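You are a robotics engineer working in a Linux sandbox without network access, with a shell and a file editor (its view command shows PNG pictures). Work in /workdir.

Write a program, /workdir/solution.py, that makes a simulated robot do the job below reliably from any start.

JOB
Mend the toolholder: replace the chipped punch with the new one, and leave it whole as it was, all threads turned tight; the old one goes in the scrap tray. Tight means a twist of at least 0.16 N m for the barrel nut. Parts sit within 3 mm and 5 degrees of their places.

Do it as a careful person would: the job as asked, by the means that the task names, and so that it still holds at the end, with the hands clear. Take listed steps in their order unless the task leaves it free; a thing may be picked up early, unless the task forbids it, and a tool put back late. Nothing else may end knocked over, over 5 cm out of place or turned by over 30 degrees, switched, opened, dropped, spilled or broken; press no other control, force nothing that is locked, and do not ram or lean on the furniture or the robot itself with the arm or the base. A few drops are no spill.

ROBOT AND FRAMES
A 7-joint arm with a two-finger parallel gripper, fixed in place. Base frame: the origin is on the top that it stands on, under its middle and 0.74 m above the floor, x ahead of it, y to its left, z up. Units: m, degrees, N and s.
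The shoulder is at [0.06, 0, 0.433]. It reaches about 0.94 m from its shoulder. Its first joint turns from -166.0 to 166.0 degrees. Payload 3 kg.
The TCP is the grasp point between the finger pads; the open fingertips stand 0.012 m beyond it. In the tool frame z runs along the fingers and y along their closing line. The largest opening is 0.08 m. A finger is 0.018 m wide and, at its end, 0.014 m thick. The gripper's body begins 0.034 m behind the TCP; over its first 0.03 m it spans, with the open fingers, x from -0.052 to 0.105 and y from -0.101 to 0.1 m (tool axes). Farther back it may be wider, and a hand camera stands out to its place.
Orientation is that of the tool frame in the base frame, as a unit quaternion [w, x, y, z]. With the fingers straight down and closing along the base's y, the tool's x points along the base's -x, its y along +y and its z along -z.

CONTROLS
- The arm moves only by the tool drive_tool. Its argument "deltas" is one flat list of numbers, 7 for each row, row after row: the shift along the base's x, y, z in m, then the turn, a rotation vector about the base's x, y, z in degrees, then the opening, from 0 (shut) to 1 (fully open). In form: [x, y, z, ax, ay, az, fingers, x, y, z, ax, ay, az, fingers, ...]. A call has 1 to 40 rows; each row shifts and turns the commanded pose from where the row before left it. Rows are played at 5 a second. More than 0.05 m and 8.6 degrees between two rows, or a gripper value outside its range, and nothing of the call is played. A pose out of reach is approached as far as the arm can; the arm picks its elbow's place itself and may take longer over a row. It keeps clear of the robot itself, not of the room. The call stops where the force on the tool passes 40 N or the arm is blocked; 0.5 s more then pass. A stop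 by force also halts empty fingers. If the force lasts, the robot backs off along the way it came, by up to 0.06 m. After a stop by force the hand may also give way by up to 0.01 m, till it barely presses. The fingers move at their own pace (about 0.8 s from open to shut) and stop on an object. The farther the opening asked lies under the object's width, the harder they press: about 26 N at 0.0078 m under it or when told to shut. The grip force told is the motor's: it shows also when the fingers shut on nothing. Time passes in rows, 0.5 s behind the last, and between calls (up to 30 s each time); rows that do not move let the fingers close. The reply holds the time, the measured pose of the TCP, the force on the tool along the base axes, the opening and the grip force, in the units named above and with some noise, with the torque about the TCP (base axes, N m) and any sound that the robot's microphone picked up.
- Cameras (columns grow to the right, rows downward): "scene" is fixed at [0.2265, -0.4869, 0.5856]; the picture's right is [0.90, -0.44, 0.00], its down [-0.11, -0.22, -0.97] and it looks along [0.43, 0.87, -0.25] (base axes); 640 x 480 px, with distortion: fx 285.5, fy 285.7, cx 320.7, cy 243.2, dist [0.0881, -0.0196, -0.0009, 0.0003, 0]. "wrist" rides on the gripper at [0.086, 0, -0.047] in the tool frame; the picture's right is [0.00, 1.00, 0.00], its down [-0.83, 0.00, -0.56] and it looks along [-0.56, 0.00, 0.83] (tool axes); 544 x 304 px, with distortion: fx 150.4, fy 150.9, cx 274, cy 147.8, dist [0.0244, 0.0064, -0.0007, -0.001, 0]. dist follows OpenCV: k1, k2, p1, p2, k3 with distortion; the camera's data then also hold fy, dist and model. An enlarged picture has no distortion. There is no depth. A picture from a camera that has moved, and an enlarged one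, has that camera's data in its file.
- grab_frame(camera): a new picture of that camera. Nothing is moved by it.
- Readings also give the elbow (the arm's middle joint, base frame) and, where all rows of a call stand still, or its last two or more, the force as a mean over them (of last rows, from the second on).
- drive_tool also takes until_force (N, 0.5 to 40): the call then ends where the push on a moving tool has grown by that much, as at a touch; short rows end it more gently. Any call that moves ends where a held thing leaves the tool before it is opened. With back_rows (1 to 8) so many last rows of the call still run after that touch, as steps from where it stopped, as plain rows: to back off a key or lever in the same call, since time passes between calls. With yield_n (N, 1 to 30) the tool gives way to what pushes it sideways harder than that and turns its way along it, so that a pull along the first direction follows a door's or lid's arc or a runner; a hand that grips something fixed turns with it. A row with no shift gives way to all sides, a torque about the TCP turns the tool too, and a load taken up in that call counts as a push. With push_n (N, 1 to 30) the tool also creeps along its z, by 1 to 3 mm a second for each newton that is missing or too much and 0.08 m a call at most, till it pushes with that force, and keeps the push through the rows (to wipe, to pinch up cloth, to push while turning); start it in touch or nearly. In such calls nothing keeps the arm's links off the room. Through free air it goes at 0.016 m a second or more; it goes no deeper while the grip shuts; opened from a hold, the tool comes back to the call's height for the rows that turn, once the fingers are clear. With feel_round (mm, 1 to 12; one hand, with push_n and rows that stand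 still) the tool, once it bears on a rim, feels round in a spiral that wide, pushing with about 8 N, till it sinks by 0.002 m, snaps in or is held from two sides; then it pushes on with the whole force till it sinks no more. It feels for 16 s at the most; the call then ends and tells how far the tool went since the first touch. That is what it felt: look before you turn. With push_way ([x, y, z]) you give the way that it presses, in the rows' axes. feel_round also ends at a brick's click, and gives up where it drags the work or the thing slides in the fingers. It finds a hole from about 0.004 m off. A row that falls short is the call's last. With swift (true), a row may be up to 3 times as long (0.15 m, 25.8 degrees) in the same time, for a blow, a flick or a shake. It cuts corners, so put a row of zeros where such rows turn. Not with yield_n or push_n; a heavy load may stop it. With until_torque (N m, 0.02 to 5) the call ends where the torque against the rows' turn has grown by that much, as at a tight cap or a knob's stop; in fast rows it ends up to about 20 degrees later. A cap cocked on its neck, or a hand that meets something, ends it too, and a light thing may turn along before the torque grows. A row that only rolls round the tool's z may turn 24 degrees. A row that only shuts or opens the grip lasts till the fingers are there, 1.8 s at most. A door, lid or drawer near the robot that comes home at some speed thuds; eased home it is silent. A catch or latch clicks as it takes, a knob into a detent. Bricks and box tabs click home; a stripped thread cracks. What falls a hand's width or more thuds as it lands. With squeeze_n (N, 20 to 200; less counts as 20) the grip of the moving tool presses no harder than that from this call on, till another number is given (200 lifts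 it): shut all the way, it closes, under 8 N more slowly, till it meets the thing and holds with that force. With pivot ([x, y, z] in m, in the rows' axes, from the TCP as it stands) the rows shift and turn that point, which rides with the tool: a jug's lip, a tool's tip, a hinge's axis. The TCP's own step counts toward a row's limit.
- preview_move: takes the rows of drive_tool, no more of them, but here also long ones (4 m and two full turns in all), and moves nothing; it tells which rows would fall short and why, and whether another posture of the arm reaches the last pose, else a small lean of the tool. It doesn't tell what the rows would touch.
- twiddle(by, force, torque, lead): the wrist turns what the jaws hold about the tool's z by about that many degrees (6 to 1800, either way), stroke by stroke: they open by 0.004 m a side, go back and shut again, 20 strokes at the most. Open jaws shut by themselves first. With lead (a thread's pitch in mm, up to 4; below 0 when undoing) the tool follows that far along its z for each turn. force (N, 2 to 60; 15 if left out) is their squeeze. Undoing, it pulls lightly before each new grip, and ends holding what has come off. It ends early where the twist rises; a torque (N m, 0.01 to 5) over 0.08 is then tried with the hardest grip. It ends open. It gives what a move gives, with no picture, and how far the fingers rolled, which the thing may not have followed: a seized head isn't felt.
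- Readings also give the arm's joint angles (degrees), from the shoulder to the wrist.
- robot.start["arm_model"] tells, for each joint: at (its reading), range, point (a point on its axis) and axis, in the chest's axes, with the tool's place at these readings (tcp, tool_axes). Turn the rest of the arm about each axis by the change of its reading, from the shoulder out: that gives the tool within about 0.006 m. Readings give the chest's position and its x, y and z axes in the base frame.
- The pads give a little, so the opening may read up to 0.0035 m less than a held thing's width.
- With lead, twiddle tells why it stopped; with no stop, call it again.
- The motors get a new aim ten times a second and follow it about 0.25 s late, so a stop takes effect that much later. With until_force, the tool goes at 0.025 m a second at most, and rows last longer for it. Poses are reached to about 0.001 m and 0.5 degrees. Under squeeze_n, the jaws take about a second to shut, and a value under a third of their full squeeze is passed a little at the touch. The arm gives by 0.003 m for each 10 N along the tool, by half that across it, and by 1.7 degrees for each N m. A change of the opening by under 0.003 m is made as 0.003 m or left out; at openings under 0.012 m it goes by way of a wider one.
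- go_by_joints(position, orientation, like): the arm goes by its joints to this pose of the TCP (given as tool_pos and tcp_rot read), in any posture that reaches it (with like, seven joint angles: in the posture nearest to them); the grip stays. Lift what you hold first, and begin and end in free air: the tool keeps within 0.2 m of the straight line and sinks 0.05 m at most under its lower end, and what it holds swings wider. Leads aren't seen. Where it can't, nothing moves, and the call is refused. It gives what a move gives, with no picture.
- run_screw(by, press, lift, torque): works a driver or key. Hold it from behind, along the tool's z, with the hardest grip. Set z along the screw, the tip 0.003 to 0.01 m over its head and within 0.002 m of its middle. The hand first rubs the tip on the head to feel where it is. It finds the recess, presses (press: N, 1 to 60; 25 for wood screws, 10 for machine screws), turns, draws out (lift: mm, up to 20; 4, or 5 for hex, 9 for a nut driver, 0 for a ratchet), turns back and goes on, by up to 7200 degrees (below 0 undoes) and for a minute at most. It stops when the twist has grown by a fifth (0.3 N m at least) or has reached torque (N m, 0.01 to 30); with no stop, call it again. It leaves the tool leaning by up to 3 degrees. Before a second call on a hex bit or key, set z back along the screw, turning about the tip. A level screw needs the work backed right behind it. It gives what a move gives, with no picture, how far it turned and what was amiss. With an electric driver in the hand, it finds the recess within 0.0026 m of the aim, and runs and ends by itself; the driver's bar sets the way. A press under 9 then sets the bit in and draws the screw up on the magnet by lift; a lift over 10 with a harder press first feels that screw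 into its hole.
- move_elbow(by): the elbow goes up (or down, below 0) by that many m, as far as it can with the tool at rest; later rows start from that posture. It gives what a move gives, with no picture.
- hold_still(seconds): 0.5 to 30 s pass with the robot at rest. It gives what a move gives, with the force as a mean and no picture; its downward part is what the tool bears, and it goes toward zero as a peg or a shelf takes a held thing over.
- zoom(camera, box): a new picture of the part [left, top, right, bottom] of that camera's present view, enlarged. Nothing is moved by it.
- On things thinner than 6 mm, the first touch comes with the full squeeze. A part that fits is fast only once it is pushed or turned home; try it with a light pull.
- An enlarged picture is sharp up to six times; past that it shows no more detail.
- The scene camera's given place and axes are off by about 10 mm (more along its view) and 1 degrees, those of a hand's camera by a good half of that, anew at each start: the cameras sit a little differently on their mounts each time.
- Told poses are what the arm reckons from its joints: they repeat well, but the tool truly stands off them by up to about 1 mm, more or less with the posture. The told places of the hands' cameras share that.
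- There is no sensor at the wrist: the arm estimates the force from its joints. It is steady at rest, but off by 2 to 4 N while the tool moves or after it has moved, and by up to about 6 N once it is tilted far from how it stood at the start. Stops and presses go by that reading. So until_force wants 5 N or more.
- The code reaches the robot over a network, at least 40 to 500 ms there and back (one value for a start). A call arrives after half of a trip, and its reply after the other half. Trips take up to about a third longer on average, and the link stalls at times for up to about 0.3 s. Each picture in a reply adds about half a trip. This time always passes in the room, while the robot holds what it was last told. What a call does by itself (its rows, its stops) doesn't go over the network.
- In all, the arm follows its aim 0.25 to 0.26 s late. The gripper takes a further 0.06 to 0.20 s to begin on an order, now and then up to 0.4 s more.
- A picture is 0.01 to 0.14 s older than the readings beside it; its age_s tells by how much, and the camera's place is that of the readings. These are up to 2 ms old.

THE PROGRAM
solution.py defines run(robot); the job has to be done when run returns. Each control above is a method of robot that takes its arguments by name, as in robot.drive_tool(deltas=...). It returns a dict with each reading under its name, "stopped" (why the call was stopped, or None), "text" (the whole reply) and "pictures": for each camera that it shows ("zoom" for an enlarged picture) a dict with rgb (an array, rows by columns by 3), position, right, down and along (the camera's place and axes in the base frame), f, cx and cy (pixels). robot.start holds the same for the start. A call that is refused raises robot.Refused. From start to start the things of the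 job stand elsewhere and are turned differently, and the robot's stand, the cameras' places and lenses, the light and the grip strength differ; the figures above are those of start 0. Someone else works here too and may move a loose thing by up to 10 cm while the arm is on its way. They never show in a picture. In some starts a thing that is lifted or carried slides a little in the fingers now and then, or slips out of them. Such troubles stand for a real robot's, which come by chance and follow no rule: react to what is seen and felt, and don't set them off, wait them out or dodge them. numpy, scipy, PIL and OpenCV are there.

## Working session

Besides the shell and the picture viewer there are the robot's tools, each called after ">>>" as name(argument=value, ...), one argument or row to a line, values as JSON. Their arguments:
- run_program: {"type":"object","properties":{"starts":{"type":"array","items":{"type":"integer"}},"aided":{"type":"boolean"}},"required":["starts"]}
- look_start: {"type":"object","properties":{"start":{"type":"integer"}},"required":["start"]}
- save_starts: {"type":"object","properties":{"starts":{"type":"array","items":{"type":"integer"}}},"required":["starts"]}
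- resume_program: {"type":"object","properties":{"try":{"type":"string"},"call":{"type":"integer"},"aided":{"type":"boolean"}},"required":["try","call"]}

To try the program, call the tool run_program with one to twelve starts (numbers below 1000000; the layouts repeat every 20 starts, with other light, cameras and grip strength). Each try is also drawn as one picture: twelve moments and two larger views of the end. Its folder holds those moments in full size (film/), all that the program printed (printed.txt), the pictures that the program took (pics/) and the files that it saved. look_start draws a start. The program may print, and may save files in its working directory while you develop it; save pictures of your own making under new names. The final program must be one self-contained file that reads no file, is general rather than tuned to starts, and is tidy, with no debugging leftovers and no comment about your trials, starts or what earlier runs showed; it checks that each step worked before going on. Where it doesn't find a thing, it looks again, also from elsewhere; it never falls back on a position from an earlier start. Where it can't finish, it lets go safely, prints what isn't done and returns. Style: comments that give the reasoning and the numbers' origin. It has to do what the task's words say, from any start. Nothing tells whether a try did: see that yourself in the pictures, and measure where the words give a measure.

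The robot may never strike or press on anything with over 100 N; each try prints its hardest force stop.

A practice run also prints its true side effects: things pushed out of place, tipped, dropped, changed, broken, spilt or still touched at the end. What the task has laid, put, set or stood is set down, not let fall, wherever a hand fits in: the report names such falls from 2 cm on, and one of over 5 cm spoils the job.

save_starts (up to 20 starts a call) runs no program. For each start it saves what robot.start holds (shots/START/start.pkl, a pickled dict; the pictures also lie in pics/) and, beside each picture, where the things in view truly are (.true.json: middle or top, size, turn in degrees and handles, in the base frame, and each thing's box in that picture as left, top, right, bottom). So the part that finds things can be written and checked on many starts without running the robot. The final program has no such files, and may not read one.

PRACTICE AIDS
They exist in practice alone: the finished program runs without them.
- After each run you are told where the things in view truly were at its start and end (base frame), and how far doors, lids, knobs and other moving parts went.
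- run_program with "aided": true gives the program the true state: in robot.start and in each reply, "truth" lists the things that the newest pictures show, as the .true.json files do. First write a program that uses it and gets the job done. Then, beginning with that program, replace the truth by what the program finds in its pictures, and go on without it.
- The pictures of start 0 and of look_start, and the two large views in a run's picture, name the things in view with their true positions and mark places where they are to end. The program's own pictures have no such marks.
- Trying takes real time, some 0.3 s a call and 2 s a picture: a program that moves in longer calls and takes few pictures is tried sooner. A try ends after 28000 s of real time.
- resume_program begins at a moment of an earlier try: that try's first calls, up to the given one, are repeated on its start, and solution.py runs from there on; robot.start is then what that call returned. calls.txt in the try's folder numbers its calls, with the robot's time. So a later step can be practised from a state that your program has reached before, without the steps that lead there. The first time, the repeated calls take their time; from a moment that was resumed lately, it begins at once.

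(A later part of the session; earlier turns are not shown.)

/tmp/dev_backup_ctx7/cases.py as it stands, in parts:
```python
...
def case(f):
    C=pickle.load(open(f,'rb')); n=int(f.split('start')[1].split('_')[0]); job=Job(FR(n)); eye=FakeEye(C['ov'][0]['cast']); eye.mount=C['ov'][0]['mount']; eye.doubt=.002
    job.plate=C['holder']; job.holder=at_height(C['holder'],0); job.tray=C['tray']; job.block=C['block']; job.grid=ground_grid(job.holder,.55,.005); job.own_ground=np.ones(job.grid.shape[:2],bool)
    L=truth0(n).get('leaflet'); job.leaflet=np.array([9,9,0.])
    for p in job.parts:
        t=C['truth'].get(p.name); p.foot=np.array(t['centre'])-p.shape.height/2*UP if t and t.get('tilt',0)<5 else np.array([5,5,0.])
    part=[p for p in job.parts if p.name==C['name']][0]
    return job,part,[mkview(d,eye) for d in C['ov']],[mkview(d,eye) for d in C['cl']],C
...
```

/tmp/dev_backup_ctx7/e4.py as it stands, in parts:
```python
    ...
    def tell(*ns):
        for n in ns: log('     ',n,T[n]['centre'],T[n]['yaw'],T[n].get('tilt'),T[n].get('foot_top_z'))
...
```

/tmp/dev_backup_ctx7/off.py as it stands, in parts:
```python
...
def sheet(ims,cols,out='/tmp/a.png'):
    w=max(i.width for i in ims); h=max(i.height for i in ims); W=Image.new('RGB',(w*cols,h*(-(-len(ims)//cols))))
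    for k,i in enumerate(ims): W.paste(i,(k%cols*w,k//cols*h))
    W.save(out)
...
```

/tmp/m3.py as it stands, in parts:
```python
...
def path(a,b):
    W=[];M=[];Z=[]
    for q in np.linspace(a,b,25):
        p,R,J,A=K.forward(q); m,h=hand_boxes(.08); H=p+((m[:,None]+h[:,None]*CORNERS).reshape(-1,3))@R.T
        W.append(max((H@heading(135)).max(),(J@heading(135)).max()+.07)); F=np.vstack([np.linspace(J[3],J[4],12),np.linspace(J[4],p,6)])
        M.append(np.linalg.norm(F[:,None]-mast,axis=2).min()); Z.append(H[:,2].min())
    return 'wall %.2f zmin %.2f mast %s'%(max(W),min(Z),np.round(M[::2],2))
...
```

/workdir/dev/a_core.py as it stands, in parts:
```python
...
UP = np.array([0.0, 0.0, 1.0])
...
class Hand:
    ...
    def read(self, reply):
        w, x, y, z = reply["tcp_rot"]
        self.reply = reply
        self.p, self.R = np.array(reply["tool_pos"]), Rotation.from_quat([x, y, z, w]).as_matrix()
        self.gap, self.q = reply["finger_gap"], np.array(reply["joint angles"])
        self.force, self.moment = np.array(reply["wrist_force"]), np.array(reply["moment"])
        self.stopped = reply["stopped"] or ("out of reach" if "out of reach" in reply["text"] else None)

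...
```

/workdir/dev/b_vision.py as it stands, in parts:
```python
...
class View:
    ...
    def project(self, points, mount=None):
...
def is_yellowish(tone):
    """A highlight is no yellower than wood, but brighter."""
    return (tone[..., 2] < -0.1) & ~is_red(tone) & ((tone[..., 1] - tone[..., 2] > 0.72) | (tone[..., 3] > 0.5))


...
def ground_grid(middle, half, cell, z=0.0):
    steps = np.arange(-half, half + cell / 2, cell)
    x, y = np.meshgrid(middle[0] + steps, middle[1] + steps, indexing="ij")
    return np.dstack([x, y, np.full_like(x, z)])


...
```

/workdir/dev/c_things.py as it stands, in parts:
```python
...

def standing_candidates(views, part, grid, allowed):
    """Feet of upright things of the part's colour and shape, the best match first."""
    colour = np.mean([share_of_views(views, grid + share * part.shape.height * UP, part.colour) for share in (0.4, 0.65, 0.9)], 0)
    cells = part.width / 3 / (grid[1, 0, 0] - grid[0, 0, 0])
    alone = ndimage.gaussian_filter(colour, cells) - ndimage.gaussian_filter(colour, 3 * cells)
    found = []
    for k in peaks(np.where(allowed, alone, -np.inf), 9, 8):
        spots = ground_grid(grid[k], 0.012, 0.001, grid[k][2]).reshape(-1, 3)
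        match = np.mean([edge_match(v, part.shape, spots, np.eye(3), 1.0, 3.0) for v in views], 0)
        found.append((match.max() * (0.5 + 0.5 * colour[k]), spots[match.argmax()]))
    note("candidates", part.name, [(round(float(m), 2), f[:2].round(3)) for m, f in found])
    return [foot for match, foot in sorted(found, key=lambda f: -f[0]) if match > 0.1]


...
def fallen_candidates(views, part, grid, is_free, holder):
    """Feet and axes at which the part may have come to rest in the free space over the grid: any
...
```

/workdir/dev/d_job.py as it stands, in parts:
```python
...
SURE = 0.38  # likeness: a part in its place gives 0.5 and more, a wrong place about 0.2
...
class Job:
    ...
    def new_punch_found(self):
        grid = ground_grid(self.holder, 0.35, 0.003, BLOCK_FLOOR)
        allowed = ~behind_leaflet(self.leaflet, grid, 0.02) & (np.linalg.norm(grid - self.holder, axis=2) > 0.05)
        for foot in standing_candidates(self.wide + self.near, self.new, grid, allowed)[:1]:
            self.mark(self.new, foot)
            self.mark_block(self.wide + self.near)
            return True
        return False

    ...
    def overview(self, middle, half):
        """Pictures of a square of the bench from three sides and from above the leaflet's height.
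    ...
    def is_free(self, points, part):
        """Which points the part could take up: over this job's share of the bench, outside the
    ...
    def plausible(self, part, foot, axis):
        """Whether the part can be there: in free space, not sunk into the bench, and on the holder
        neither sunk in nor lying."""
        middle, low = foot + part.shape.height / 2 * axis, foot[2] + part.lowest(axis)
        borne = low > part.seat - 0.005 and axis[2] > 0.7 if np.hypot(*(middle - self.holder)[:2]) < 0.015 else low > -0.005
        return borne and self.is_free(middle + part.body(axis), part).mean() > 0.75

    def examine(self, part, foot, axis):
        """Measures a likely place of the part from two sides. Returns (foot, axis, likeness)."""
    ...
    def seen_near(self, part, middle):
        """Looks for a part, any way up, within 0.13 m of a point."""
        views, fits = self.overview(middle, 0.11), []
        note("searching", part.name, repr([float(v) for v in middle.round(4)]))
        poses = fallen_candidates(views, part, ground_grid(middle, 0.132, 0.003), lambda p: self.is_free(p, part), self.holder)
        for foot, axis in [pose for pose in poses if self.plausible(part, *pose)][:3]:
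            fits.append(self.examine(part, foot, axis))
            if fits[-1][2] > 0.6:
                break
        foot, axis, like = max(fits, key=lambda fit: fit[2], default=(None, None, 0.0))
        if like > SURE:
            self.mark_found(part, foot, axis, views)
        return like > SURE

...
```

```bash
cd /workdir && sed -n 391,770p dev/d_job.py; cat dev/rec.py
```

```text
                part.foot = p

    def grip(self, part):
        """Goes down round the part and shuts the fingers on it."""
        hand, on_holder = self.hand, self.in_holder(part)
        options, top = self.grip_options(part), max(part.outline(part.foot, part.axis)[:, 2].max(), PUNCH_TIP * on_holder)
        if on_holder and part.axis[2] > 0.9:
            self.mark(part, at_height(self.holder, part.foot[2]))

        def place(tilt):
            p = part.foot + along * part.axis
            return at_height(p, max(p[2], part.foot[2] + part.lowest(part.axis) + fingertip_depth(tilt) + 1.5 * MM))

        def places(yaw, tilt):
            # A fallen part is taken with a tilt that lets the hand turn it towards upright.
            helps = abs(lean_of(part.axis, yaw, tilt)) < abs(lean_of(part.axis, yaw, 0)) + 1
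            return place(tilt) if helps or part.axis[2] > 0.95 else None

        plans = []
        for opening, along, tilts, yaws in options:
            best = hand.best_attitude(places, tilts, opening, self.stack() if on_holder else [part.name], yaws)
            plans += [(*best, opening, along)] if best else []
            if best and best[0] > 0.006:
                break
        if not plans:
            if not on_holder:
                self.pull_out(part)
            raise Trouble("no room for the hand at the " + part.name)
        _, yaw, tilt, self.opening, along = max(plans)
        note("plan grip", part.name, max(plans), len(plans))
        self.carry(at_height(place(tilt), top + 0.032), yaw, tilt, self.opening)
        if not (on_holder or self.seen_in_place(part)):
            raise Trouble("the %s is not where it was" % part.name)
        hand.move(at_height(place(tilt), hand.goal[2]))
        if hand.move(place(tilt), step=0.005, until_force=10) or hand.p[2] < place(tilt)[2] + 2 * MM:
            hand.fingers(0.0, free=False)
        note("gripped", part.name, hand.gap, hand.reply["grip_force"], (hand.p - place(tilt)) * 1000, hand.stopped)
        if np.min(np.abs(hand.gap + MM - part.widths)) > 3 * MM or hand.opening:
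            hand.failures.append((place(tilt), yaw))
            raise Trouble("the fingers do not get round the " + part.name)
        # The pads square the part to their closing line.
        self.held, self.lean = part, lean_of(part.axis, yaw, tilt)
        self.held_foot = (part.foot + along * part.axis - hand.p) @ hand.R - along * self.held_axis()
        self.room.things.pop(part.name, None)

    def fetch(self, part):
        """Grips a part and draws it straight up, off the holder or off its place."""
        hand, on_holder = self.hand, self.in_holder(part)
        self.grip(part)
        if on_holder and part is self.nut and part.foot[2] < part.seat + THREAD_RISE + 2.5 * MM:
            self.unscrew()
        rise = CARRY - self.foot_height() if on_holder and part in self.rings else 0.03
        if not hand.move(hand.goal + rise * UP, step=0.01, free=False):
            self.held = None
            raise Trouble("the %s does not come free" % part.name)
        self.check_hold()

    def check_hold(self):
        """Measures anew how the part sits in the fingers, since it may slide."""
        hand, part = self.hand, self.held
        if hand.gap < 4 * MM:
            raise Trouble("the %s slipped out of the fingers" % part.name)

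        def place(x):
            return hand.p + hand.R @ x[:3], frame(hand.R @ self.held_axis(x[3]), hand.yaw + 90), None

        guess = np.r_[self.held_foot, self.lean]
        view = keep(part.name + " held", self.eye.look_at(part.outline(place(guess)[0], place(guess)[1][:, 2]), 0.007))
        ray = unit(self.held_foot + 0.7 * part.shape.height * self.held_axis() - self.eye.seat_p)
        across = np.cross(ray, [0, 1, 0])
        along = -self.held_foot @ self.held_axis()
        for swivels in ([0], [-8, 8, -16, 16, -24, 24]):
            swivelled = [np.r_[self.held_foot + along * (self.held_axis() - self.held_axis(lean)), lean] for lean in self.lean + np.array(swivels)]
            shifts = [np.r_[(d * ray + a * across) * MM, 0] for d in (0, -2, 2, 5, 8) for a in (0, -1.5, 1.5, -3, 3)]
            x = best_fit(view, part.shape, place, [a + b for a in swivelled for b in shifts[:25 // len(swivels) + 1]],
                         [MM, MM, MM, 0.5], None if any(swivels) else guess)
            like = likeness(view, part, place(x)[0], place(x)[1][:, 2])
            note("held", part.name, "foot", x[:3] * 1000, "lean", x[3], "change", (x - guess) * [1000, 1000, 1000, 1], "like %.2f" % like, "gap", hand.gap)
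            if like > SURE + 0.15 * any(swivels):
                self.held_foot, self.lean = x[:3], float(x[3])
                return

    def foot_height(self):
        return (self.hand.p + self.hand.R @ self.held_foot)[2]

    # ------------------------------------------------------------ putting down

    def resting(self, spot, yaw, tilt):
        """Place of the TCP at which the held part, its middle over the spot, just bears at its height."""
        R, part = attitude(yaw, tilt), self.held
        axis = R @ self.held_axis()
        return spot - at_height(part.shape.height / 2 * axis, part.lowest(axis)) - R @ self.held_foot

    def placing(self, spot, slants, skip=(), yaws=range(0, 360, 10), suits=lambda axis: True):
        """The hand's best attitude for putting the held part on a spot, slanted by one of these angles."""
        def places(yaw, tilt):
            p = self.resting(spot, yaw, tilt)
            return p if p[2] - fingertip_depth(tilt) > spot[2] - MM and suits(attitude(yaw, tilt) @ self.held_axis()) else None

        return self.hand.best_attitude(places, [self.lean + slant for slant in slants], self.held.opening, skip, yaws)

    def hover(self, spot, gap, placing):
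        """Brings the held part `gap` above a spot, in the attitude that `placing` gives for it, and
        measures it there once more. Returns the place of the TCP that would put it down."""
        hand, part = self.hand, self.held
        for _ in range(4):
            best = placing(spot)
            note("plan", part.name, best)
            if not best:
                raise Trouble("no room for the hand to put down the " + part.name)
            _, yaw, tilt = best
            slant = tilt - self.lean
            self.carry(self.resting(spot, yaw, tilt) + gap * UP, yaw, tilt)
            self.check_hold()
            p = self.resting(spot, yaw, self.lean + slant)
            if abs(self.lean + slant - tilt) < 5 and np.linalg.norm(p + gap * UP - hand.goal) < 0.006:
                hand.move(p + gap * UP, yaw, self.lean + slant)
                return p
        raise Trouble("the %s keeps sliding in the fingers" % part.name)

    def lower_to_touch(self, p, force=8, leeway=2.5 * MM):
        """Lowers the TCP to about p, where the held part should bear. True if it does so there.
        The pads hold about 15 N along the part, and the force reading errs by up to 4 N."""
        hand = self.hand
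        if hand.move(p + 0.003 * UP, step=0.004, until_force=force, free=False):
            hand.move(p - 0.005 * UP, step=MM, until_force=5, free=False)
        note("touch", self.held.name, (hand.p - p) * 1000, hand.stopped, hand.force)
        return hand.p[2] < p[2] + leeway

    def let_go(self, spot, clear):
        """Opens, and lifts the fingertips above the height `clear`. The part is then expected at
        the spot: upright if it was nearly so, else on its side."""
        hand, part = self.hand, self.held
        axis = hand.R @ self.held_axis()
        hand.fingers(part.opening, free=False)
        self.held = None
        if part.stands(axis):
            self.mark(part, spot)
        else:
            axis = unit(at_height(axis, 0))
            self.mark(part, spot - at_height(part.shape.height / 2 * axis, part.lowest(axis)), axis)
        hand.move(at_height(hand.goal, max(clear + 0.032, hand.goal[2])), step=0.02)

    def laying_slants(self):
        """Slants that bring the held punch nearly level, head down, with a tilt that the hand can take."""
        return [side * slant for slant in (78, 72, 84, 66, 60, 92) for side in (-1, 1) if -32 < self.lean + side * slant < TILTS[1] + 2]

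    def placing_on_mat(self, spot):
        """Upright if the hand can tilt that far. If not, a ring is turned as far as can be and a
        punch is laid down, such that the hand can take it again with a tilt that turns it further."""
        hand, part = self.hand, self.held

        @functools.cache
        def can_be_taken(way):
            plans = (hand.best_attitude(lambda *_: spot + max(part.width / 2, 0.015) * UP, [tilt], part.opening + 0.02, yaws=[yaw])
                     for tilt, yaw in zip(TILTS, (way + 180, way)))
            return any(best and best[0] > 0.006 for best in plans)

        if part in self.rings:
            beyond = np.clip(self.lean, *TILTS) - self.lean
            slants = [slant for slant in np.linspace(0, beyond, int(np.ceil(abs(beyond) / 6)) + 1) if -40 < self.lean + slant < 66]
        else:
            slants = [0] * (abs(self.lean) < 50) + self.laying_slants()
        return self.placing(spot, slants, suits=lambda axis: part.stands(axis) or can_be_taken(round(bearing(axis), -1)))

    def park(self):
        """Puts the held part down on its spot on the mat."""
        hand, part = self.hand, self.held
        spot = self.parking.get(part)
        if spot is None or any(spot is other for other in self.blocked) or not self.placing_on_mat(spot):
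            self.choose_parking(part, self.placing_on_mat)
        # The spot counts as blocked until the part is down; the lowest thing that could lie there is 12 mm high.
        spot = self.parking[part]
        self.blocked.append(spot)
        if not self.lower_to_touch(self.hover(spot, 0.032, self.placing_on_mat), leeway=0.008):
            raise Trouble("something is in the way on the mat")
        self.blocked.pop()
        self.let_go(spot, part.shape.height)
        if not self.seen_in_place(part):
            raise Trouble("the %s does not stay where it was put" % part.name)

    def scrap(self):
        """Lays the chipped punch in the tray, looking first whether that still stands as it did."""
        hand, eye = self.hand, self.eye
        for _ in range(3):
            floor = at_height(self.tray, 0.004)
            yaws = [self.tray[2] + end + skew for end in (0, 180) for skew in (0, -12, 12, -24, 24)]
            p = self.hover(floor, 0.06, lambda spot: self.placing(spot, self.laying_slants(), yaws=yaws))
            tray = find_tray([keep("tray", eye.look())], self.tray, 0.22)
            stays = tray is not None and np.hypot(*(tray - self.tray)[:2]) + MM * abs(wrap(2 * (tray - self.tray)[2])) / 2 < 0.012
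            if not stays:
                tray = find_tray(self.overview(floor, 0.2), self.tray, 0.3)
            if tray is not None:
                self.mark_tray(tray)
            if stays and self.lower_to_touch(p):
                self.let_go(floor, 0.08)
                if self.seen_in_tray([keep("chipped punch scrapped", eye.look_at(self.room.things["tray"], 0.02))]):
                    return
                break
        raise Trouble("the chipped punch is not seen to lie in the tray")

    def put_on(self, seat):
        """Lowers the held part into the holder until its foot bears at this height."""
        hand, part = self.hand, self.held
        entry = self.collar.seat if part is self.new else PUNCH_TIP
        # The chamfers catch from 2 mm off. The aim is least sure along the camera's view.
        for shift, turn in [(0, 0)] + [(2.2 * MM, turn) for turn in (0, 180, 60, -60, 120, -120)]:
            spot = at_height(self.holder + shift * heading(hand.yaw + turn), seat)
            p = self.hover(spot, entry - seat + 0.01, lambda spot: self.placing(spot, [0], self.stack()))
            if self.lower_to_touch(p):
                return
            # A chamfer pushes the hand aside, towards the fit: it is pressed on from there.
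            if any(self.lower_to_touch(at_height(hand.p, p[2]), 6) for _ in range(2 * (part is self.new))):
                return
            hand.move(hand.goal + (entry + 0.01 - self.foot_height()) * UP, step=0.008, free=False)
        raise Trouble("the %s does not go on" % part.name)

    def fit(self):
        """Puts the held part in its place in the holder and looks whether it is there."""
        part = self.held
        # A ring goes over the punch only if it stood square and the palm keeps clear of the tip.
        if part in self.rings and (part.foot[2] != 0 or part.axis is not UP or abs(self.lean - part.tilts[0]) > 5):
            raise Trouble("the %s has to be gripped anew" % part.name)
        self.put_on(part.seat + THREAD_RISE * (part is self.nut))
        if part is self.nut:
            self.tighten()
        self.let_go(self.holder + part.seat * UP, PUNCH_TIP)
        if not (self.seen_in_holder(part) and self.seated(part)):
            raise Trouble("the %s is not in its place" % part.name)

    # ------------------------------------------------------------ the thread

    def turn_nut(self, yaw, opening=0.0, step=22.6, **options):
        """Turns the hand about the nut's axis; while it grips, it follows the thread. Returns how far."""
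        hand = self.hand
        first, z = hand.yaw, hand.goal[2]

        def place(y):
            return at_height(self.holder - attitude(y) @ self.held_foot, z + PITCH * (y - first) / 360 * (not opening))

        yaws = np.linspace(first, yaw, int(abs(yaw - first) / step) + 2)[1:]
        if not hand.play([(place(y), y, 0.0, opening) for y in yaws], free=bool(opening), **options):
            hand.goal = place(hand.yaw)
        return abs(hand.yaw - first)

    def regrip_nut(self, yaw, **options):
        hand = self.hand
        self.held_foot = at_height((0, 0), self.held_foot[2])
        hand.fingers(self.nut.width + 0.011, free=False)
        self.turn_nut(yaw, hand.opening)
        hand.fingers(0.0, free=False, **options)
        if abs(hand.gap - self.nut.width) > 3 * MM:
            self.held = None
            raise Trouble("the nut is not between the fingers")

    def unscrew(self):
        """Half turns to the left; once the thread should be run out, a light pull tells."""
        hand, turned = self.hand, (self.nut.foot[2] - self.nut.seat) / PITCH * 360
        self.twist = None
        for _ in range(14):
            self.regrip_nut(self.facing - 90)
            turned += self.turn_nut(self.facing + 90)
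            note("unscrew", turned, hand.moment[2], hand.force, hand.stopped)
            if turned > THREAD_TURN + 90:
                p = hand.goal
                if hand.move(p + 0.006 * UP, step=0.002, until_force=8, free=False):
                    return
                hand.move(p, free=False)
        self.held = None
        raise Trouble("the barrel nut does not come off")

    def tighten(self):
        """Half turns to the right till the twist stands clearly above TIGHT. With a squeeze of
        30 N the pads slip at about twice that, which keeps the thread from harm."""
        hand, turned = self.hand, 0.0
        while turned < 1.7 * THREAD_TURN:
            if hand.yaw < self.facing - 50 or hand.opening:
                self.regrip_nut(self.facing + 90, squeeze_n=30)
            near_end = turned > THREAD_TURN - 200
            turned += self.turn_nut(self.facing - (70 if near_end else 90), step=12 if near_end else 22.6, until_torque=0.3)
            note("tighten", turned, hand.moment[2], hand.force, hand.stopped)
            if near_end and (hand.stopped or turned > THREAD_TURN):
                # After a stop the wrist takes about 12 degrees to wind up again. The reading errs
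                # by 0.1 N m, but steadily at rest, so its drop as the fingers open is the twist.
                turned += self.turn_nut(hand.yaw - 36, step=3)
                loaded = hand.moment[2]
                hand.fingers(self.nut.width + 0.011, free=False, squeeze_n=200)
                note("twist", loaded, hand.moment[2], loaded - hand.moment[2])
                if loaded - hand.moment[2] > TIGHT + 0.06:
                    self.twist = loaded - hand.moment[2]
                    return
        self.held = None
        raise Trouble("the barrel nut does not come tight")

    # ------------------------------------------------------------ the whole

    def still_to_do(self):
        """The steps that are left, as (part, how to put it), judged from where the parts are.
        A ring that is off its spot may be in the hand's way, so it is put there unless it goes on next."""
        self.scrapped = self.scrapped or self.in_tray(self.old)
        to_fit = [part for part in [self.new] + self.rings[::-1]
                  if not self.scrapped or not self.seated(part) or part is self.nut and self.twist is None]
        strays = [ring for ring in self.rings if ring in to_fit[1:]
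                  and (ring not in self.parking or np.linalg.norm(ring.foot - self.parking[ring]) > 0.02)]
        return ([(ring, self.park) for ring in strays] + [(self.old, self.scrap)] * (not self.scrapped)
                + [(part, self.fit) for part in to_fit])

    def still_held(self):
        """Whether a part is in the fingers. One that has slipped out is expected under the hand."""
        hand = self.hand
        if self.held and (hand.gap < 4 * MM or "left the tool" in (hand.stopped or "")):
            self.held.foot, self.held = hand.p + hand.R @ self.held_foot, None
        return self.held is not None

    def recover(self, part):
        """After a mishap: sets down what is held or finds what is lost. Then it looks whether the
        other loose parts, and what is uppermost in the holder, still are where they were."""
        hand = self.hand
        if self.still_held():
            self.park()
        else:
            hand.fingers(max(self.opening, hand.opening), free=False, squeeze_n=200)
            self.search(part)
        loose = [other for other in self.parts if not self.in_holder(other) and not (other is self.old and self.scrapped)]
        for other in [other for other in self.parts if self.in_holder(other)][:1] + loose:
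            if other is not part:
                self.search(other)
        self.blocked.clear()

    def mend(self):
        self.survey()
        self.plan_parking()
        troubled = None
        for _ in range(STEPS):
            try:
                if troubled:
                    self.recover(troubled)
                else:
                    troubled, put = self.still_to_do()[0]
                    self.fetch(troubled)
                    put()
                troubled = None
                if not self.still_to_do():
                    return
            except (Trouble, self.hand.robot.Refused) as trouble:
                note("TROUBLE", trouble)
        raise GivenUp("too many mishaps")

    def retire(self):
        """Sets down what may still be held, and takes the hand up and away."""
        hand = self.hand
        hand.deadline = np.inf
        with contextlib.suppress(Trouble):
            if self.still_held():
                self.park()
        if self.still_held():
            hand.move(at_height(hand.goal, 0.01), step=0.004, until_force=8, free=False)
        hand.fingers(max(hand.opening, min(hand.gap + 0.016, FULL_GAP)), free=False)
        hand.move(at_height(hand.goal, max(hand.goal[2], 0.25)))


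def run(robot):
    job = Job(robot)
    try:
        job.mend()
        print("Done: punch replaced, barrel nut tightened with about %.2f N m." % job.twist)
    except Exception as trouble:
        note("GIVEN UP", trouble)
        steps = job.still_to_do() if job.work_poses else []
        print("Not done (%s). Left to do: %s." % (trouble, ", ".join(
            "%s the %s" % (put.__name__, part.name) for part, put in steps) or "everything"))
    with contextlib.suppress(Trouble, robot.Refused):
        job.retire()


# ---- dev recording
import pickle, sys, traceback
np.set_printoptions(precision=4, suppress=True, linewidth=250, legacy='1.25')
PATIENCE=1300; MAXCALLS=1100; DROP=0; MAXDROP=6; TUMBLE=0.5; SEED=0
SHOTS=[]; TRUTH={}; LOGF=open('log.txt','w'); STATE=dict(t=0,n=0)
def log(*a): print(*a,file=LOGF,flush=True)
def note(*a):
    if a[0]=='GIVEN UP': log(traceback.format_exc())
    if a[0] in('TROUBLE','UNWIND'):
        STATE['p']=STATE.get('p',0)+1
        if STATE['p']<9: print(STATE['n'],a[0][0],str(a[1])[:60] if a[0][0]=='T' else '',end='; ')
    log('%3d %5.1f'%(STATE['n'],STATE['t']),*[('%.4g'%x if isinstance(x,float) else x[:50] if isinstance(x,str) else np.array(x) if isinstance(x,list) and x and isinstance(x[0],float) else x) for x in a])
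class Spy:
    def __init__(s,r): s._r=r; s.start=r.start; s.Refused=r.Refused; s.upd(r.start); 'wrist' in r.start['pictures'] or s.start['pictures'].update(s.grab_frame(camera='wrist')['pictures'])
    def upd(s,r):
        STATE['t']=r.get('clock',STATE['t'])
        if r.get('sound'): note('SOUND',r['sound'])
        if r.get('stopped') and 'changed by as much' not in r['stopped'] and 'torque grew' not in r['stopped']: log('      STOP',STATE['n'],r['stopped'],r.get('finger_gap'),r.get('tool_pos'))
        for t in r.get('truth') or []:
            o=TRUTH.get(t['name'])
            if o and 'centre' in t and t['name'] in('scrap tray','punch block','leaflet') and np.linalg.norm(np.subtract(o['centre'],t['centre']))>0.002: log('      MOVED',STATE['n'],t['name'],o['centre'],o['yaw'],t['centre'],t['yaw'])
            TRUTH[t['name']]=t
    def drop(s,f,k):
        job=JOBS[0]; rows=np.reshape(k['deltas'],(-1,7)).copy(); h=job.hand
        if 'rng' not in STATE: STATE['rng']=np.random.default_rng(int(s.start['pictures']['wrist']['rgb'].sum())+SEED); STATE['drops']=0
        rng=STATE['rng']
        if not job.held or len(k)>1 or len(rows)<4 or rows[:,6].max()>0 or np.abs(rows[:,:3]).sum()<0.025 or STATE['drops']>=MAXDROP: return
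        if rng.random()>DROP*(1 if job.held in job.rings else 2): return
        STATE['drops']+=1
        cut=int(rng.integers(2,min(len(rows),32))); rows=rows[:cut+1]; end=h.p+rows[:,:3].sum(0)
        if end[2]>0.13 and np.hypot(*(end-job.holder)[:2])>0.04 and rng.random()<TUMBLE:
            R=h.R
            for r in rows: R=Rotation.from_rotvec(r[3:6],degrees=True).as_matrix()@R
            side=1 if R[2,0]>0.3 else rng.choice([-1,1]); extra=np.zeros((int(rng.integers(3,7)),7)); extra[:,3:6]=-side*7*R[:,1]*np.sign(np.cross(R[:,1],R[:,0])[2] or 1)
            rows=np.vstack([rows,extra])
        rows[-1,6]=(h.gap+0.014)/0.08
        r=f(deltas=[float(v) for v in rows.ravel()]); STATE['n']+=1
        r=dict(f(deltas=[0.0]*7)); r['stopped']='FORCED: the held thing left the tool'; s.upd(r); return r
    def __getattr__(s,n):
        f=getattr(s._r,n)
        def g(**k):
            STATE['n']+=1
            if STATE['n']>MAXCALLS: raise SystemError('dev call cap')
            if DROP and n=='drive_tool':
                r=s.drop(f,k)
                if r: return r
            r=f(**k); s.upd(r); return r
        return g
def raw(v):
    d={k:x for k,x in v.__dict__.items() if k not in('eye','tone','ink','fields')}; d['rgb']=np.round(d['rgb']*v.eye.cast).astype(np.uint8); d['cast']=v.eye.cast; d['mount']=v.eye.mount.copy(); return d
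def keep(tag,v):
    SHOTS.append(dict(raw(v),tag=tag,truth=dict(TRUTH),call=STATE['n']))
    for n,t in TRUTH.items():
        if tag.startswith(n): log('          truth',n,t['centre'],'tilt',t.get('tilt'),'yaw',t['yaw'])
    return v
def dump(): pickle.dump(SHOTS,open('shots.pkl','wb'))
_run=run; JOBS=[]; _init=Job.__init__
def _i(s,r): _init(s,r); JOBS.append(s)
Job.__init__=_i
def run(robot):
    robot=Spy(robot)
    try: _run(robot)
    finally:
        try: keep('last',JOBS[0].eye.look())
        except Exception: pass
        dump()
```

```bash
cd /workdir && cat dev/cases.py dev/offjob.py dev/off.py; ls cases | head -80; ls /tmp/*.py /tmp/*.sh
```

```text
# offline test of the search on recorded cases: cases.py [filter]
import os; os.environ['OMP_NUM_THREADS']='1'; os.environ['OPENBLAS_NUM_THREADS']='1'
exec(open('/workdir/dev/offjob.py').read()); cv2.setNumThreads(1)
def note(*a): pass
def case(f):
    C=pickle.load(open(f,'rb')); n=int(f.split('start')[1].split('_')[0]); job=Job(FR(n)); eye=FakeEye(C['ov'][0]['cast']); eye.mount=C['ov'][0]['mount']; eye.doubt=.002
    job.plate=C['holder']; job.holder=at_height(C['holder'],0); job.tray=C['tray']; job.block=C['block']; job.grid=ground_grid(job.holder,.55,.005); job.own_ground=np.ones(job.grid.shape[:2],bool)
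    L=truth0(n).get('leaflet'); job.leaflet=np.array([9,9,0.])
    for p in job.parts:
        t=C['truth'].get(p.name); p.foot=np.array(t['centre'])-p.shape.height/2*UP if t and t.get('tilt',0)<5 else np.array([5,5,0.])
    part=[p for p in job.parts if p.name==C['name']][0]
    return job,part,[mkview(d,eye) for d in C['ov']],[mkview(d,eye) for d in C['cl']],C
def err(part,foot,axis,t):
    tilt=np.degrees(np.arccos(np.clip(axis[2],-1,1))); d=abs(tilt-t['tilt']); d=min(d,abs(180-tilt-t['tilt'])) if part.shape.bore else d
    return '%3.0fmm/%3.0f'%(1000*np.linalg.norm(foot+part.shape.height/2*axis-t['centre']),d)
def one(f):
    job,part,ov,cl,C=case(f); t=C['truth'][part.name]; t0=time.time()
    poses=[p for p in fallen_candidates(ov,part,ground_grid(C['mid'],.132,.003),lambda p:job.is_free(p,part),job.holder) if job.plausible(part,*p)][:3]
    s='%-18s %-7s z%.3f t%3d off%3.0f %2.0fs | '%(os.path.basename(f)[:-4].replace('start',''),part.name[:3]+part.name.split()[1][:3],t['centre'][2],t['tilt'],1000*np.abs((t['centre']-C['mid'])[:2]).max(),time.time()-t0)+' '.join(err(part,*p,t) for p in poses)
    if poses and cl:
        job.close_views=lambda *a:iter(cl); t0=time.time(); fit=job.examine(part,*poses[0]) if job.examine.__code__.co_argcount==4 else job.examine(part,*poses[0],ov); s+=' || %s like %.2f %.0fs'%(err(part,*fit[:2],t),fit[2],time.time()-t0)
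    return s
if __name__=='__main__':
    from multiprocessing import Pool
    F=[f for f in sorted(glob.glob('/workdir/cases/*.pkl')) if eval(sys.argv[1],dict(f=f,name=pickle.load(open(f,'rb'))['name']))]
    with Pool(2) as P:
        for r in P.imap(one,F): print(r,flush=True)
exec(open('/workdir/dev/off.py').read()); exec(open('/workdir/dev/d_job.py').read())
class FR:
    def __init__(s,n): s.start=pickle.load(open(f'/workdir/shots/{n%20}/start.pkl','rb'))
def offjob(run,n):
    eye,V=load(run); job=Job(FR(n)); job.wide=[v for v in V if v.tag=='wide']; job.near=[v for v in V if v.tag=='near']
    cal=[v for v in V if v.tag=='cal'][-4:]
    T=truth0(n); g=np.r_[T['barrel nut']['centre'][:2],T['barrel nut']['yaw']]
    holder,eye.mount=calibrate(cal,g); eye.doubt=0.002
    job.plate=holder; job.holder=at_height(holder,0); job.facing=job.hand.kinematics.azimuth(job.holder)+45
    job.room.things["plate"] = np.vstack([box_points(holder, 0.104, 0.058, [0.009])] + [rod_points(job.holder + side * 0.038 * heading(holder[2]) + 0.016 * UP, UP, 0.007, 0) for side in (-1, 1)])
    job.room.things["boss"] = rod_points(job.holder, UP, 0.021, 0.039)
    for p in job.parts[:5]: job.mark(p,job.holder+p.seat*UP)
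    job.map_bench(job.holder); job.new_punch_found()
    return job,eye,V
def plot(job,extra={},out='/tmp/a.png',S=900):
    im=Image.new('RGB',(S*3//4,S*3//4),'white'); d=ImageDraw.Draw(im); c=job.holder
    def px(p): p=np.atleast_2d(p); return np.column_stack([im.width/2+(p[:,0]-c[0])*S,im.height/2-(p[:,1]-c[1])*S])
    for u,v in px(job.grid[job.mat]): d.point((u,v),fill=(150,190,255))
    cols=['red','green','blue','orange','purple','brown','black','magenta','teal','gray','olive','navy','maroon','lime']
    for i,(k,v) in enumerate({**job.room.things,**extra}.items()):
        for u,w in px(v): d.ellipse([u-1,w-1,u+1,w+1],fill=cols[i%14])
        d.text((3,3+11*i),k,fill=cols[i%14])
    im.save(out); return im
import pickle, glob, sys, time
from PIL import Image, ImageDraw
exec(open('/workdir/dev/a_core.py').read()); exec(open('/workdir/dev/b_vision.py').read()); exec(open('/workdir/dev/b2_fit.py').read()); exec(open('/workdir/dev/c_things.py').read())
np.set_printoptions(precision=4, suppress=True, linewidth=200)
class FakeEye:
    def __init__(s,cast): s.cast=cast; s.mount=np.zeros(6); s.doubt=0.008
def mkview(d,eye):
    pic=dict(position=d['told_p'],right=d['told_R'][:,0],down=d['told_R'][:,1],along=d['told_R'][:,2],f=d['focal'][0],fy=d['focal'][1],cx=d['centre'][0],cy=d['centre'][1],dist=d['dist'],rgb=d['rgb'])
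    if not hasattr(eye,'seat_p'): eye.seat_p=(d['told_p']-d['tool_p'])@d['tool_R']; eye.seat_R=d['tool_R'].T@d['told_R']
    v=View(pic,eye,(d['tool_p'],d['tool_R'],d['gap'])); v.tag=d.get('tag'); v.truth=d.get('truth'); v.saved_mount=d.get('mount'); return v
def load(run):
    S=pickle.load(open(f'/workdir/runs/{run}/shots.pkl','rb')); eye=FakeEye(S[0]['cast'])
    return eye,[mkview(d,eye) for d in S]
def img(v,scale=1):
    im=Image.fromarray(v.rgb.clip(0,255).astype(np.uint8)); im=im.resize((int(im.width*scale),int(im.height*scale)),Image.BICUBIC)
    ImageDraw.Draw(im).text((3,3),str(v.tag),fill=(255,255,0)); return im
def dots(im,uv,scale=1,col=(0,255,0),r=0):
    d=ImageDraw.Draw(im)
    for u,w in (np.reshape(uv,(-1,2))+0.5)*scale-0.5: d.ellipse([u-r,w-r,u+r,w+r],fill=col) if r else d.point((round(u),round(w)),fill=col)
def sheet(ims,cols,out='/tmp/a.png'):
    w=max(i.width for i in ims); h=max(i.height for i in ims); W=Image.new('RGB',(w*cols,h*(-(-len(ims)//cols))))
    for k,i in enumerate(ims): W.paste(i,(k%cols*w,k//cols*h))
    W.save(out)
def overlay(v,shape,origin,axes=None,scale=2,im=None,col=(0,255,0),px=4,screen=None):
    axes=np.eye(3) if axes is None else axes
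    im=im or img(v,scale); l,n=visible_edges(v,shape,origin,axes,px); dots(im,v.project(origin+l@axes.T),scale,col,0.6 if scale>1.5 else 0); return im
def plate(l,w,c): 
    a,b=l/2,w/2; return [(a,b-c),(a-c,b),(c-a,b),(-a,b-c),(-a,c-b),(c-a,-b),(a-c,-b),(a,c-b)]
import json
def load_survey(n):
    d=pickle.load(open(f'/workdir/runs/008_start{n}/survey.pkl','rb')); eye=FakeEye(d['cast'])
    return eye,{k:[mkview(x,eye) for x in d[k]] for k in ('pan','close','zoom')}
def truth0(n):
    T={}
    for f in glob.glob(f'/workdir/shots/{n%20}/pics/*.true.json'):
        for t in json.load(open(f))['things']: T[t['name']]=t
    return T
def note(*a): print(*a)
def keep(t,v): return v
026_start100_668.pkl
026_start101_249.pkl
026_start101_289.pkl
026_start102_163.pkl
026_start103_249.pkl
026_start104_451.pkl
026_start104_638.pkl
026_start107_420.pkl
026_start110_516.pkl
026_start111_213.pkl
027_start113_183.pkl
027_start114_139.pkl
027_start115_147.pkl
027_start115_194.pkl
027_start115_239.pkl
027_start116_153.pkl
027_start116_204.pkl
027_start117_186.pkl
027_start119_113.pkl
027_start119_229.pkl
027_start120_157.pkl
027_start121_127.pkl
027_start121_201.pkl
027_start121_280.pkl
027_start122_192.pkl
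027_start122_242.pkl
027_start123_181.pkl
037_start300_221.pkl
037_start301_240.pkl
037_start302_173.pkl
037_start302_89.pkl
037_start303_208.pkl
037_start304_241.pkl
037_start306_320.pkl
037_start306_89.pkl
037_start308_134.pkl
037_start311_231.pkl
/tmp/abs.py
/tmp/bolt.py
/tmp/d.py
/tmp/d1.py
/tmp/e.py
/tmp/e1.py
/tmp/e2.py
/tmp/e3.py
/tmp/e4.py
/tmp/ed.py
/tmp/ex.py
/tmp/held.py
/tmp/lg.sh
/tmp/ls_ov.py
/tmp/m.py
/tmp/m1.py
/tmp/m2.py
/tmp/m3.py
/tmp/o.py
/tmp/plan.py
/tmp/q.py
/tmp/res.py
/tmp/s1.py
/tmp/s2.py
/tmp/s3.py
/tmp/srch.py
/tmp/t.py
/tmp/t1.py
/tmp/t2.py
/tmp/t3.py
/tmp/t4.py
/tmp/t5.py
/tmp/t6.py
/tmp/t7.py
/tmp/t8.py
/tmp/tt.py
/tmp/v1.py
/tmp/v2.py
/tmp/v3.py
/tmp/v4.py
/tmp/v5.py
/tmp/v6.py
/tmp/x.py
```

```bash
cd /workdir && cat > /tmp/c1.py <<'E'
exec(open('/workdir/dev/cases.py').read().split("if __name__")[0])
job,part,ov,cl,C=case('/workdir/cases/037_start311_231.pkl'); t=C['truth'][part.name]; print(t)
c=np.array(t['centre']); ims=[]
for v in ov:
    uv=v.project(c); x,y=[int(a) for a in uv]; 
    im=img(v).crop((x-40,y-40,x+40,y+40)).resize((320,320),Image.BICUBIC); ims.append(im)
for v in ov:
    uv=v.project(c); x,y=[int(a) for a in uv]; 
    m=Image.fromarray((is_yellowish(v.tone)*255).astype(np.uint8)).convert('RGB').crop((x-40,y-40,x+40,y+40)).resize((320,320)); ims.append(m)
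sheet(ims,3)
grid=ground_grid(C['mid'],.132,.003)
def note(*a): print(*a)
print(standing_candidates(ov,part,grid,job.is_free(grid+0.01*UP,part)))
E
python3 /tmp/c1.py
```

```text
{'name': 'stripper nose', 'centre': [0.051, 0.4, 0.011], 'size': [0.028, 0.028, 0.021], 'yaw': -46.0, 'tilt': 0, 'foot_top_z': [0.0, 0.021]}
candidates stripper nose [(0.66, array([0.05, 0.4 ])), (0.07, array([-0.074,  0.548])), (0.03, array([-0.038,  0.576])), (0.05, array([-0.084,  0.6  ])), (0.02, array([-0.095,  0.335])), (0.02, array([-0.095,  0.335])), (0.02, array([-0.095,  0.335])), (0.02, array([-0.095,  0.335]))]
[array([0.0498, 0.4002, 0.    ])]
```

View /tmp/a.png

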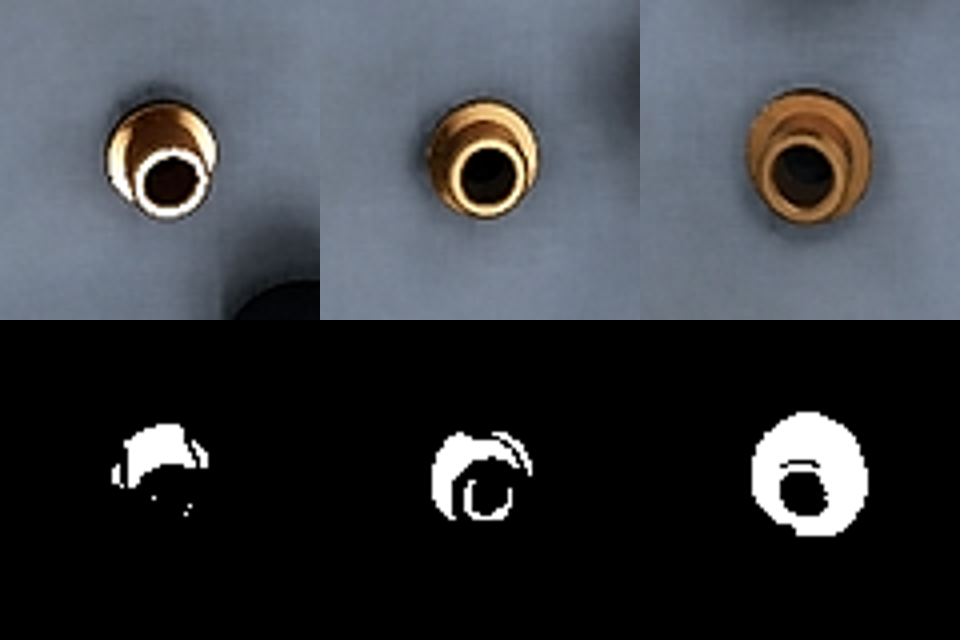

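```bash
cd /workdir && cat > /tmp/c2.py <<'E'
exec(open('/workdir/dev/cases.py').read().split("if __name__")[0])
R=[]
def note(*a): R.append(a)
for f in sorted(glob.glob('/workdir/cases/*.pkl')):
    job,part,ov,cl,C=case(f); t=C['truth'][part.name]
    grid=ground_grid(C['mid'],.132,.003); t0=time.time()
    r=standing_candidates(ov,part,grid,job.is_free(grid+0.012*UP,part))
    c=sorted(R[-1][2],key=lambda x:-x[0])[:2]
    print('%-14s %-16s z%.3f t%3d off%3.0f %.1fs'%(os.path.basename(f)[:-4].replace('start',''),part.name,t['centre'][2],t['tilt'],1000*np.abs((t['centre']-C['mid'])[:2]).max(),time.time()-t0),[(m,int(1000*np.linalg.norm(p-t['centre'][:2]))) for m,p in c])
E
python3 /tmp/c2.py
```

```text
026_100_668    barrel nut       z0.021 t 90 off280 0.1s [(0.22, 303), (0.18, 424)]
026_101_249    stripper nose    z0.011 t  0 off 48 0.1s [(0.65, 0), (0.18, 97)]
026_101_289    barrel nut       z0.029 t  0 off  1 0.1s [(0.72, 1), (0.17, 149)]
026_102_163    stripper spring  z0.013 t 90 off331 0.1s [(0.32, 362), (0.05, 351)]
026_103_249    punch collar     z0.015 t 90 off182 0.1s [(0.54, 248), (0.3, 209)]
026_104_451    new punch        z0.019 t 95 off 34 0.1s [(0.14, 136), (0.12, 135)]
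026_104_638    new punch        z0.013 t 84 off 66 0.1s [(0.13, 136), (0.09, 134)]
026_107_420    stripper nose    z0.011 t  0 off 73 0.1s [(0.59, 0), (0.08, 110)]
026_110_516    barrel nut       z0.029 t  0 off177 0.1s [(0.24, 233), (0.18, 280)]
026_111_213    punch collar     z0.007 t180 off134 0.1s [(0.59, 1), (0.45, 122)]
027_113_183    new punch        z0.027 t126 off 32 0.2s [(0.14, 40), (0.1, 75)]
027_114_139    punch collar     z0.007 t  0 off  1 0.1s [(0.79, 0), (0.33, 52)]
027_115_147    chipped punch    z0.011 t 93 off 31 0.2s [(0.24, 66), (0.13, 31)]
027_115_194    punch collar     z0.007 t  0 off  7 0.2s [(0.74, 1), (0.32, 66)]
027_115_239    stripper spring  z0.012 t  0 off  3 0.1s [(0.64, 1), (0.53, 95)]
027_116_153    chipped punch    z0.011 t 93 off 31 0.2s [(0.17, 57), (0.17, 15)]
027_116_204    punch collar     z0.007 t  0 off 50 0.2s [(0.46, 1), (0.34, 152)]
027_117_186    new punch        z0.007 t 93 off 75 0.2s [(0.08, 34), (0.07, 225)]
027_119_113    stripper spring  z0.012 t  0 off  1 0.1s [(0.77, 1), (0.5, 145)]
027_119_229    stripper spring  z0.013 t 90 off 58 0.1s [(0.48, 230), (0.23, 3)]
027_120_157    chipped punch    z0.016 t 79 off 92 0.1s [(0.23, 36), (0.18, 41)]
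027_121_127    stripper spring  z0.012 t  0 off  1 0.1s [(0.69, 0), (0.44, 123)]
027_121_201    punch collar     z0.015 t 90 off157 0.2s [(0.44, 220), (0.31, 209)]
027_121_280    punch collar     z0.007 t180 off  8 0.2s [(0.65, 1), (0.35, 121)]
027_122_192    punch collar     z0.007 t  0 off  2 0.2s [(0.68, 1), (0.33, 75)]
027_122_242    stripper spring  z0.012 t  0 off  6 0.1s [(0.72, 2), (0.54, 77)]
027_123_181    chipped punch    z0.011 t 93 off 21 0.1s [(0.1, 35), (0.04, 20)]
037_300_221    stripper spring  z0.012 t  0 off 72 0.1s [(0.78, 1), (0.49, 54)]
037_301_240    stripper spring  z0.012 t  0 off  1 0.1s [(0.68, 1), (0.42, 146)]
037_302_173    stripper spring  z0.012 t  0 off  2 0.1s [(0.67, 1), (0.48, 97)]
037_302_89     barrel nut       z0.074 t  9 off  1 0.2s [(0.24, 7), (0.23, 8)]
037_303_208    stripper spring  z0.012 t  0 off 72 0.1s [(0.47, 169), (0.44, 1)]
037_304_241    stripper nose    z0.011 t  0 off 51 0.1s [(0.61, 1), (0.18, 108)]
037_306_320    stripper nose    z0.011 t  0 off 58 0.1s [(0.58, 1), (0.08, 221)]
037_306_89     barrel nut       z0.074 t  9 off  2 0.2s [(0.18, 41), (0.18, 5)]
037_308_134    punch collar     z0.007 t  0 off  4 0.2s [(0.79, 1), (0.31, 62)]
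037_311_231    stripper nose    z0.011 t  0 off 56 0.1s [(0.66, 0), (0.07, 193)]
```

```bash
cd /workdir && cat > /tmp/c1.py <<'E'
exec(open('/workdir/dev/cases.py').read().split("if __name__")[0])
ims=[]
for f in ('027_start121_280','027_start122_192','037_start308_134'):
    job,part,ov,cl,C=case('/workdir/cases/%s.pkl'%f); t=C['truth'][part.name]; print(t,len(cl))
    for v in cl[:2]:
        x,y=[int(a) for a in v.project(np.array(t['centre']))]
        ims.append(img(v).crop((x-90,y-90,x+90,y+90)).resize((360,360),Image.BICUBIC))
sheet(ims,2)
E
python3 /tmp/c1.py
```

```text
{'name': 'punch collar', 'centre': [0.154, 0.48, 0.007], 'size': [0.03, 0.03, 0.014], 'yaw': -35.0, 'tilt': 180, 'foot_top_z': [0.0, 0.014]} 2
{'name': 'punch collar', 'centre': [0.193, 0.497, 0.007], 'size': [0.03, 0.03, 0.014], 'yaw': 135.0, 'tilt': 0, 'foot_top_z': [0.0, 0.014]} 2
{'name': 'punch collar', 'centre': [0.246, 0.566, 0.007], 'size': [0.03, 0.03, 0.014], 'yaw': 176.0, 'tilt': 0, 'foot_top_z': [0.0, 0.014]} 2
```

View /tmp/a.png

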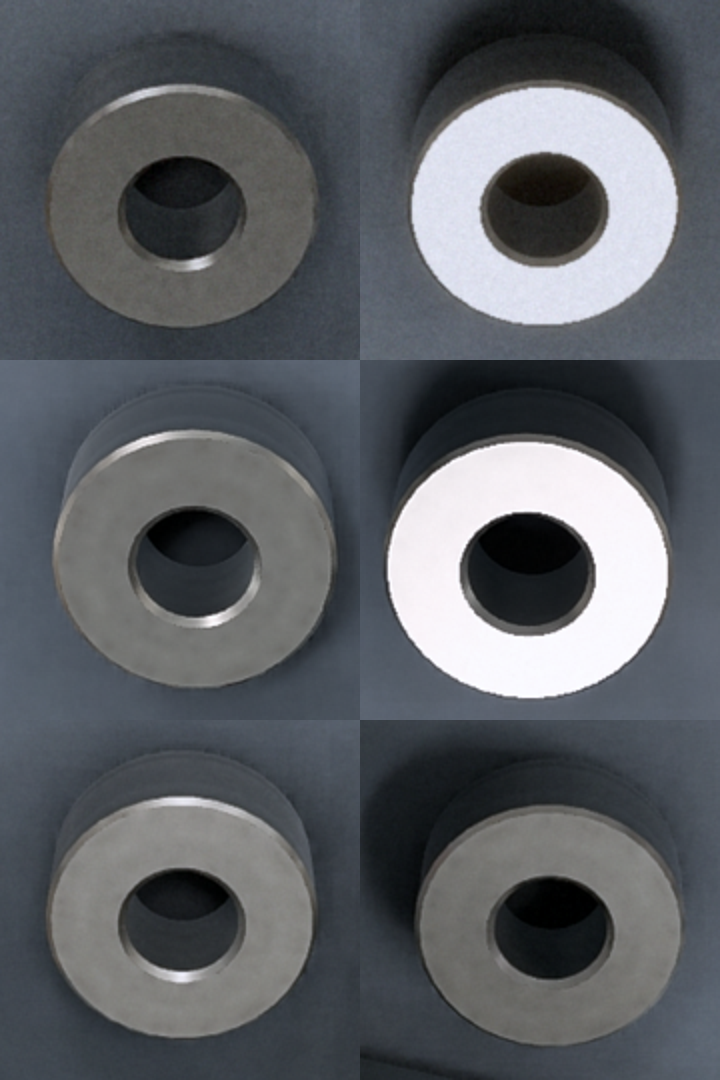

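```bash
cd /workdir && cat /tmp/ed.py && python3 - <<'E'
exec(open('/tmp/ed.py').read())
import re
s=open('dev/c_things.py').read()
s=s.replace('''def standing_candidates(views, part, grid, allowed):
    """Feet of upright things of the part's colour and shape, the best match first."""''','''def standing_candidates(views, part, grid, allowed, least):
    """Feet of upright things that match the part's colour and shape by at least so much, the best first."""''')
s=s.replace("key=lambda f: -f[0]) if match > 0.1]","key=lambda f: -f[0]) if match > least]")
open('dev/c_things.py','w').write(s)
s=open('dev/d_job.py').read()
s=s.replace("self.new, grid, allowed)[:1]:","self.new, grid, allowed, 0.1)[:1]:")
old=s[s.index('        views, fits = self.overview(middle, 0.11), []'):s.index('            fits.append(self.examine(part, foot, axis))')]
new='''        views, grid, fits = self.overview(middle, 0.11), ground_grid(middle, 0.132, 0.003), []
        note("searching", part.name, repr([float(v) for v in middle.round(4)]))
        poses = fallen_candidates(views, part, grid, lambda p: self.is_free(p, part), self.holder)
        poses = [pose for pose in poses if self.plausible(part, *pose)][:3]
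        # Highlights and a dark bore can hide the colour of a part that stands; its edges still tell.
        for foot in standing_candidates(views, part, grid, self.is_free(grid + 0.012 * UP, part), SURE)[:1]:
            if all(np.hypot(*(foot - other)[:2]) > 0.008 for other, _ in poses):
                poses.append((foot, UP))
        for foot, axis in poses:
'''
s=s.replace(old,new)
open('dev/d_job.py','w').write(s)
E
grep -n "def seen_near" -A20 dev/d_job.py; sh build.sh; time python3 dev/dry.py 0 "[0]" "range(20)" 2>&1 | tail -25
```

```text
class Ed:
    def __init__(s,p): s.p='/workdir/dev/'+p; s.s=open(s.p).read()
    def sub(s,a,b):
        assert s.s.count(a)==1,(s.s.count(a),a); s.s=s.s.replace(a,b); return s
    def between(s,a,b,new):
        assert s.s.count(a)==1,(s.s.count(a),a); i=s.s.index(a); j=s.s.index(b,i); s.s=s.s[:i]+new+s.s[j:]; return s
    def save(s): open(s.p,'w').write(s.s)
302:    def seen_near(self, part, middle):
303-        """Looks for a part, any way up, within 0.13 m of a point."""
304-        views, grid, fits = self.overview(middle, 0.11), ground_grid(middle, 0.132, 0.003), []
305-        note("searching", part.name, repr([float(v) for v in middle.round(4)]))
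306-        poses = fallen_candidates(views, part, grid, lambda p: self.is_free(p, part), self.holder)
307-        poses = [pose for pose in poses if self.plausible(part, *pose)][:3]
308-        # Highlights and a dark bore can hide the colour of a part that stands; its edges still tell.
309-        for foot in standing_candidates(views, part, grid, self.is_free(grid + 0.012 * UP, part), SURE)[:1]:
310-            if all(np.hypot(*(foot - other)[:2]) > 0.008 for other, _ in poses):
311-                poses.append((foot, UP))
312-        for foot, axis in poses:
313-            fits.append(self.examine(part, foot, axis))
314-            if fits[-1][2] > 0.6:
315-                break
316-        foot, axis, like = max(fits, key=lambda fit: fit[2], default=(None, None, 0.0))
317-        if like > SURE:
318-            self.mark_found(part, foot, axis, views)
319-        return like > SURE
320-
321-    def search(self, part):
322-        """Finds a part that may have fallen or been moved: in its place, in the holder, or anywhere."""
 5s minroom 21 | nut | {}
17/0 Traceback (most recent call last):
  File "/workdir/dev/dry.py", line 50, in dry
    try: job.mend(); res='ok'
         ~~~~~~~~^^
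  File "<string>", line 736, in mend
  File "<string>", line 570, in park
TypeError: dry.<locals>.<lambda>() got an unexpected keyword argument 'leeway'
 9s minroom 12 | nut | {}
18/0 Traceback (most recent call last):
  File "/workdir/dev/dry.py", line 50, in dry
    try: job.mend(); res='ok'
         ~~~~~~~~^^
  File "<string>", line 736, in mend
  File "<string>", line 570, in park
TypeError: dry.<locals>.<lambda>() got an unexpected keyword argument 'leeway'
 6s minroom 22 | nut | {}
19/0 Traceback (most recent call last):
  File "/workdir/dev/dry.py", line 50, in dry
    try: job.mend(); res='ok'
         ~~~~~~~~^^
  File "<string>", line 736, in mend
  File "<string>", line 570, in park
TypeError: dry.<locals>.<lambda>() got an unexpected keyword argument 'leeway'
 7s minroom 21 | nut | {}
real	1m37.821s
user	3m1.821s
sys	0m2.263s
```

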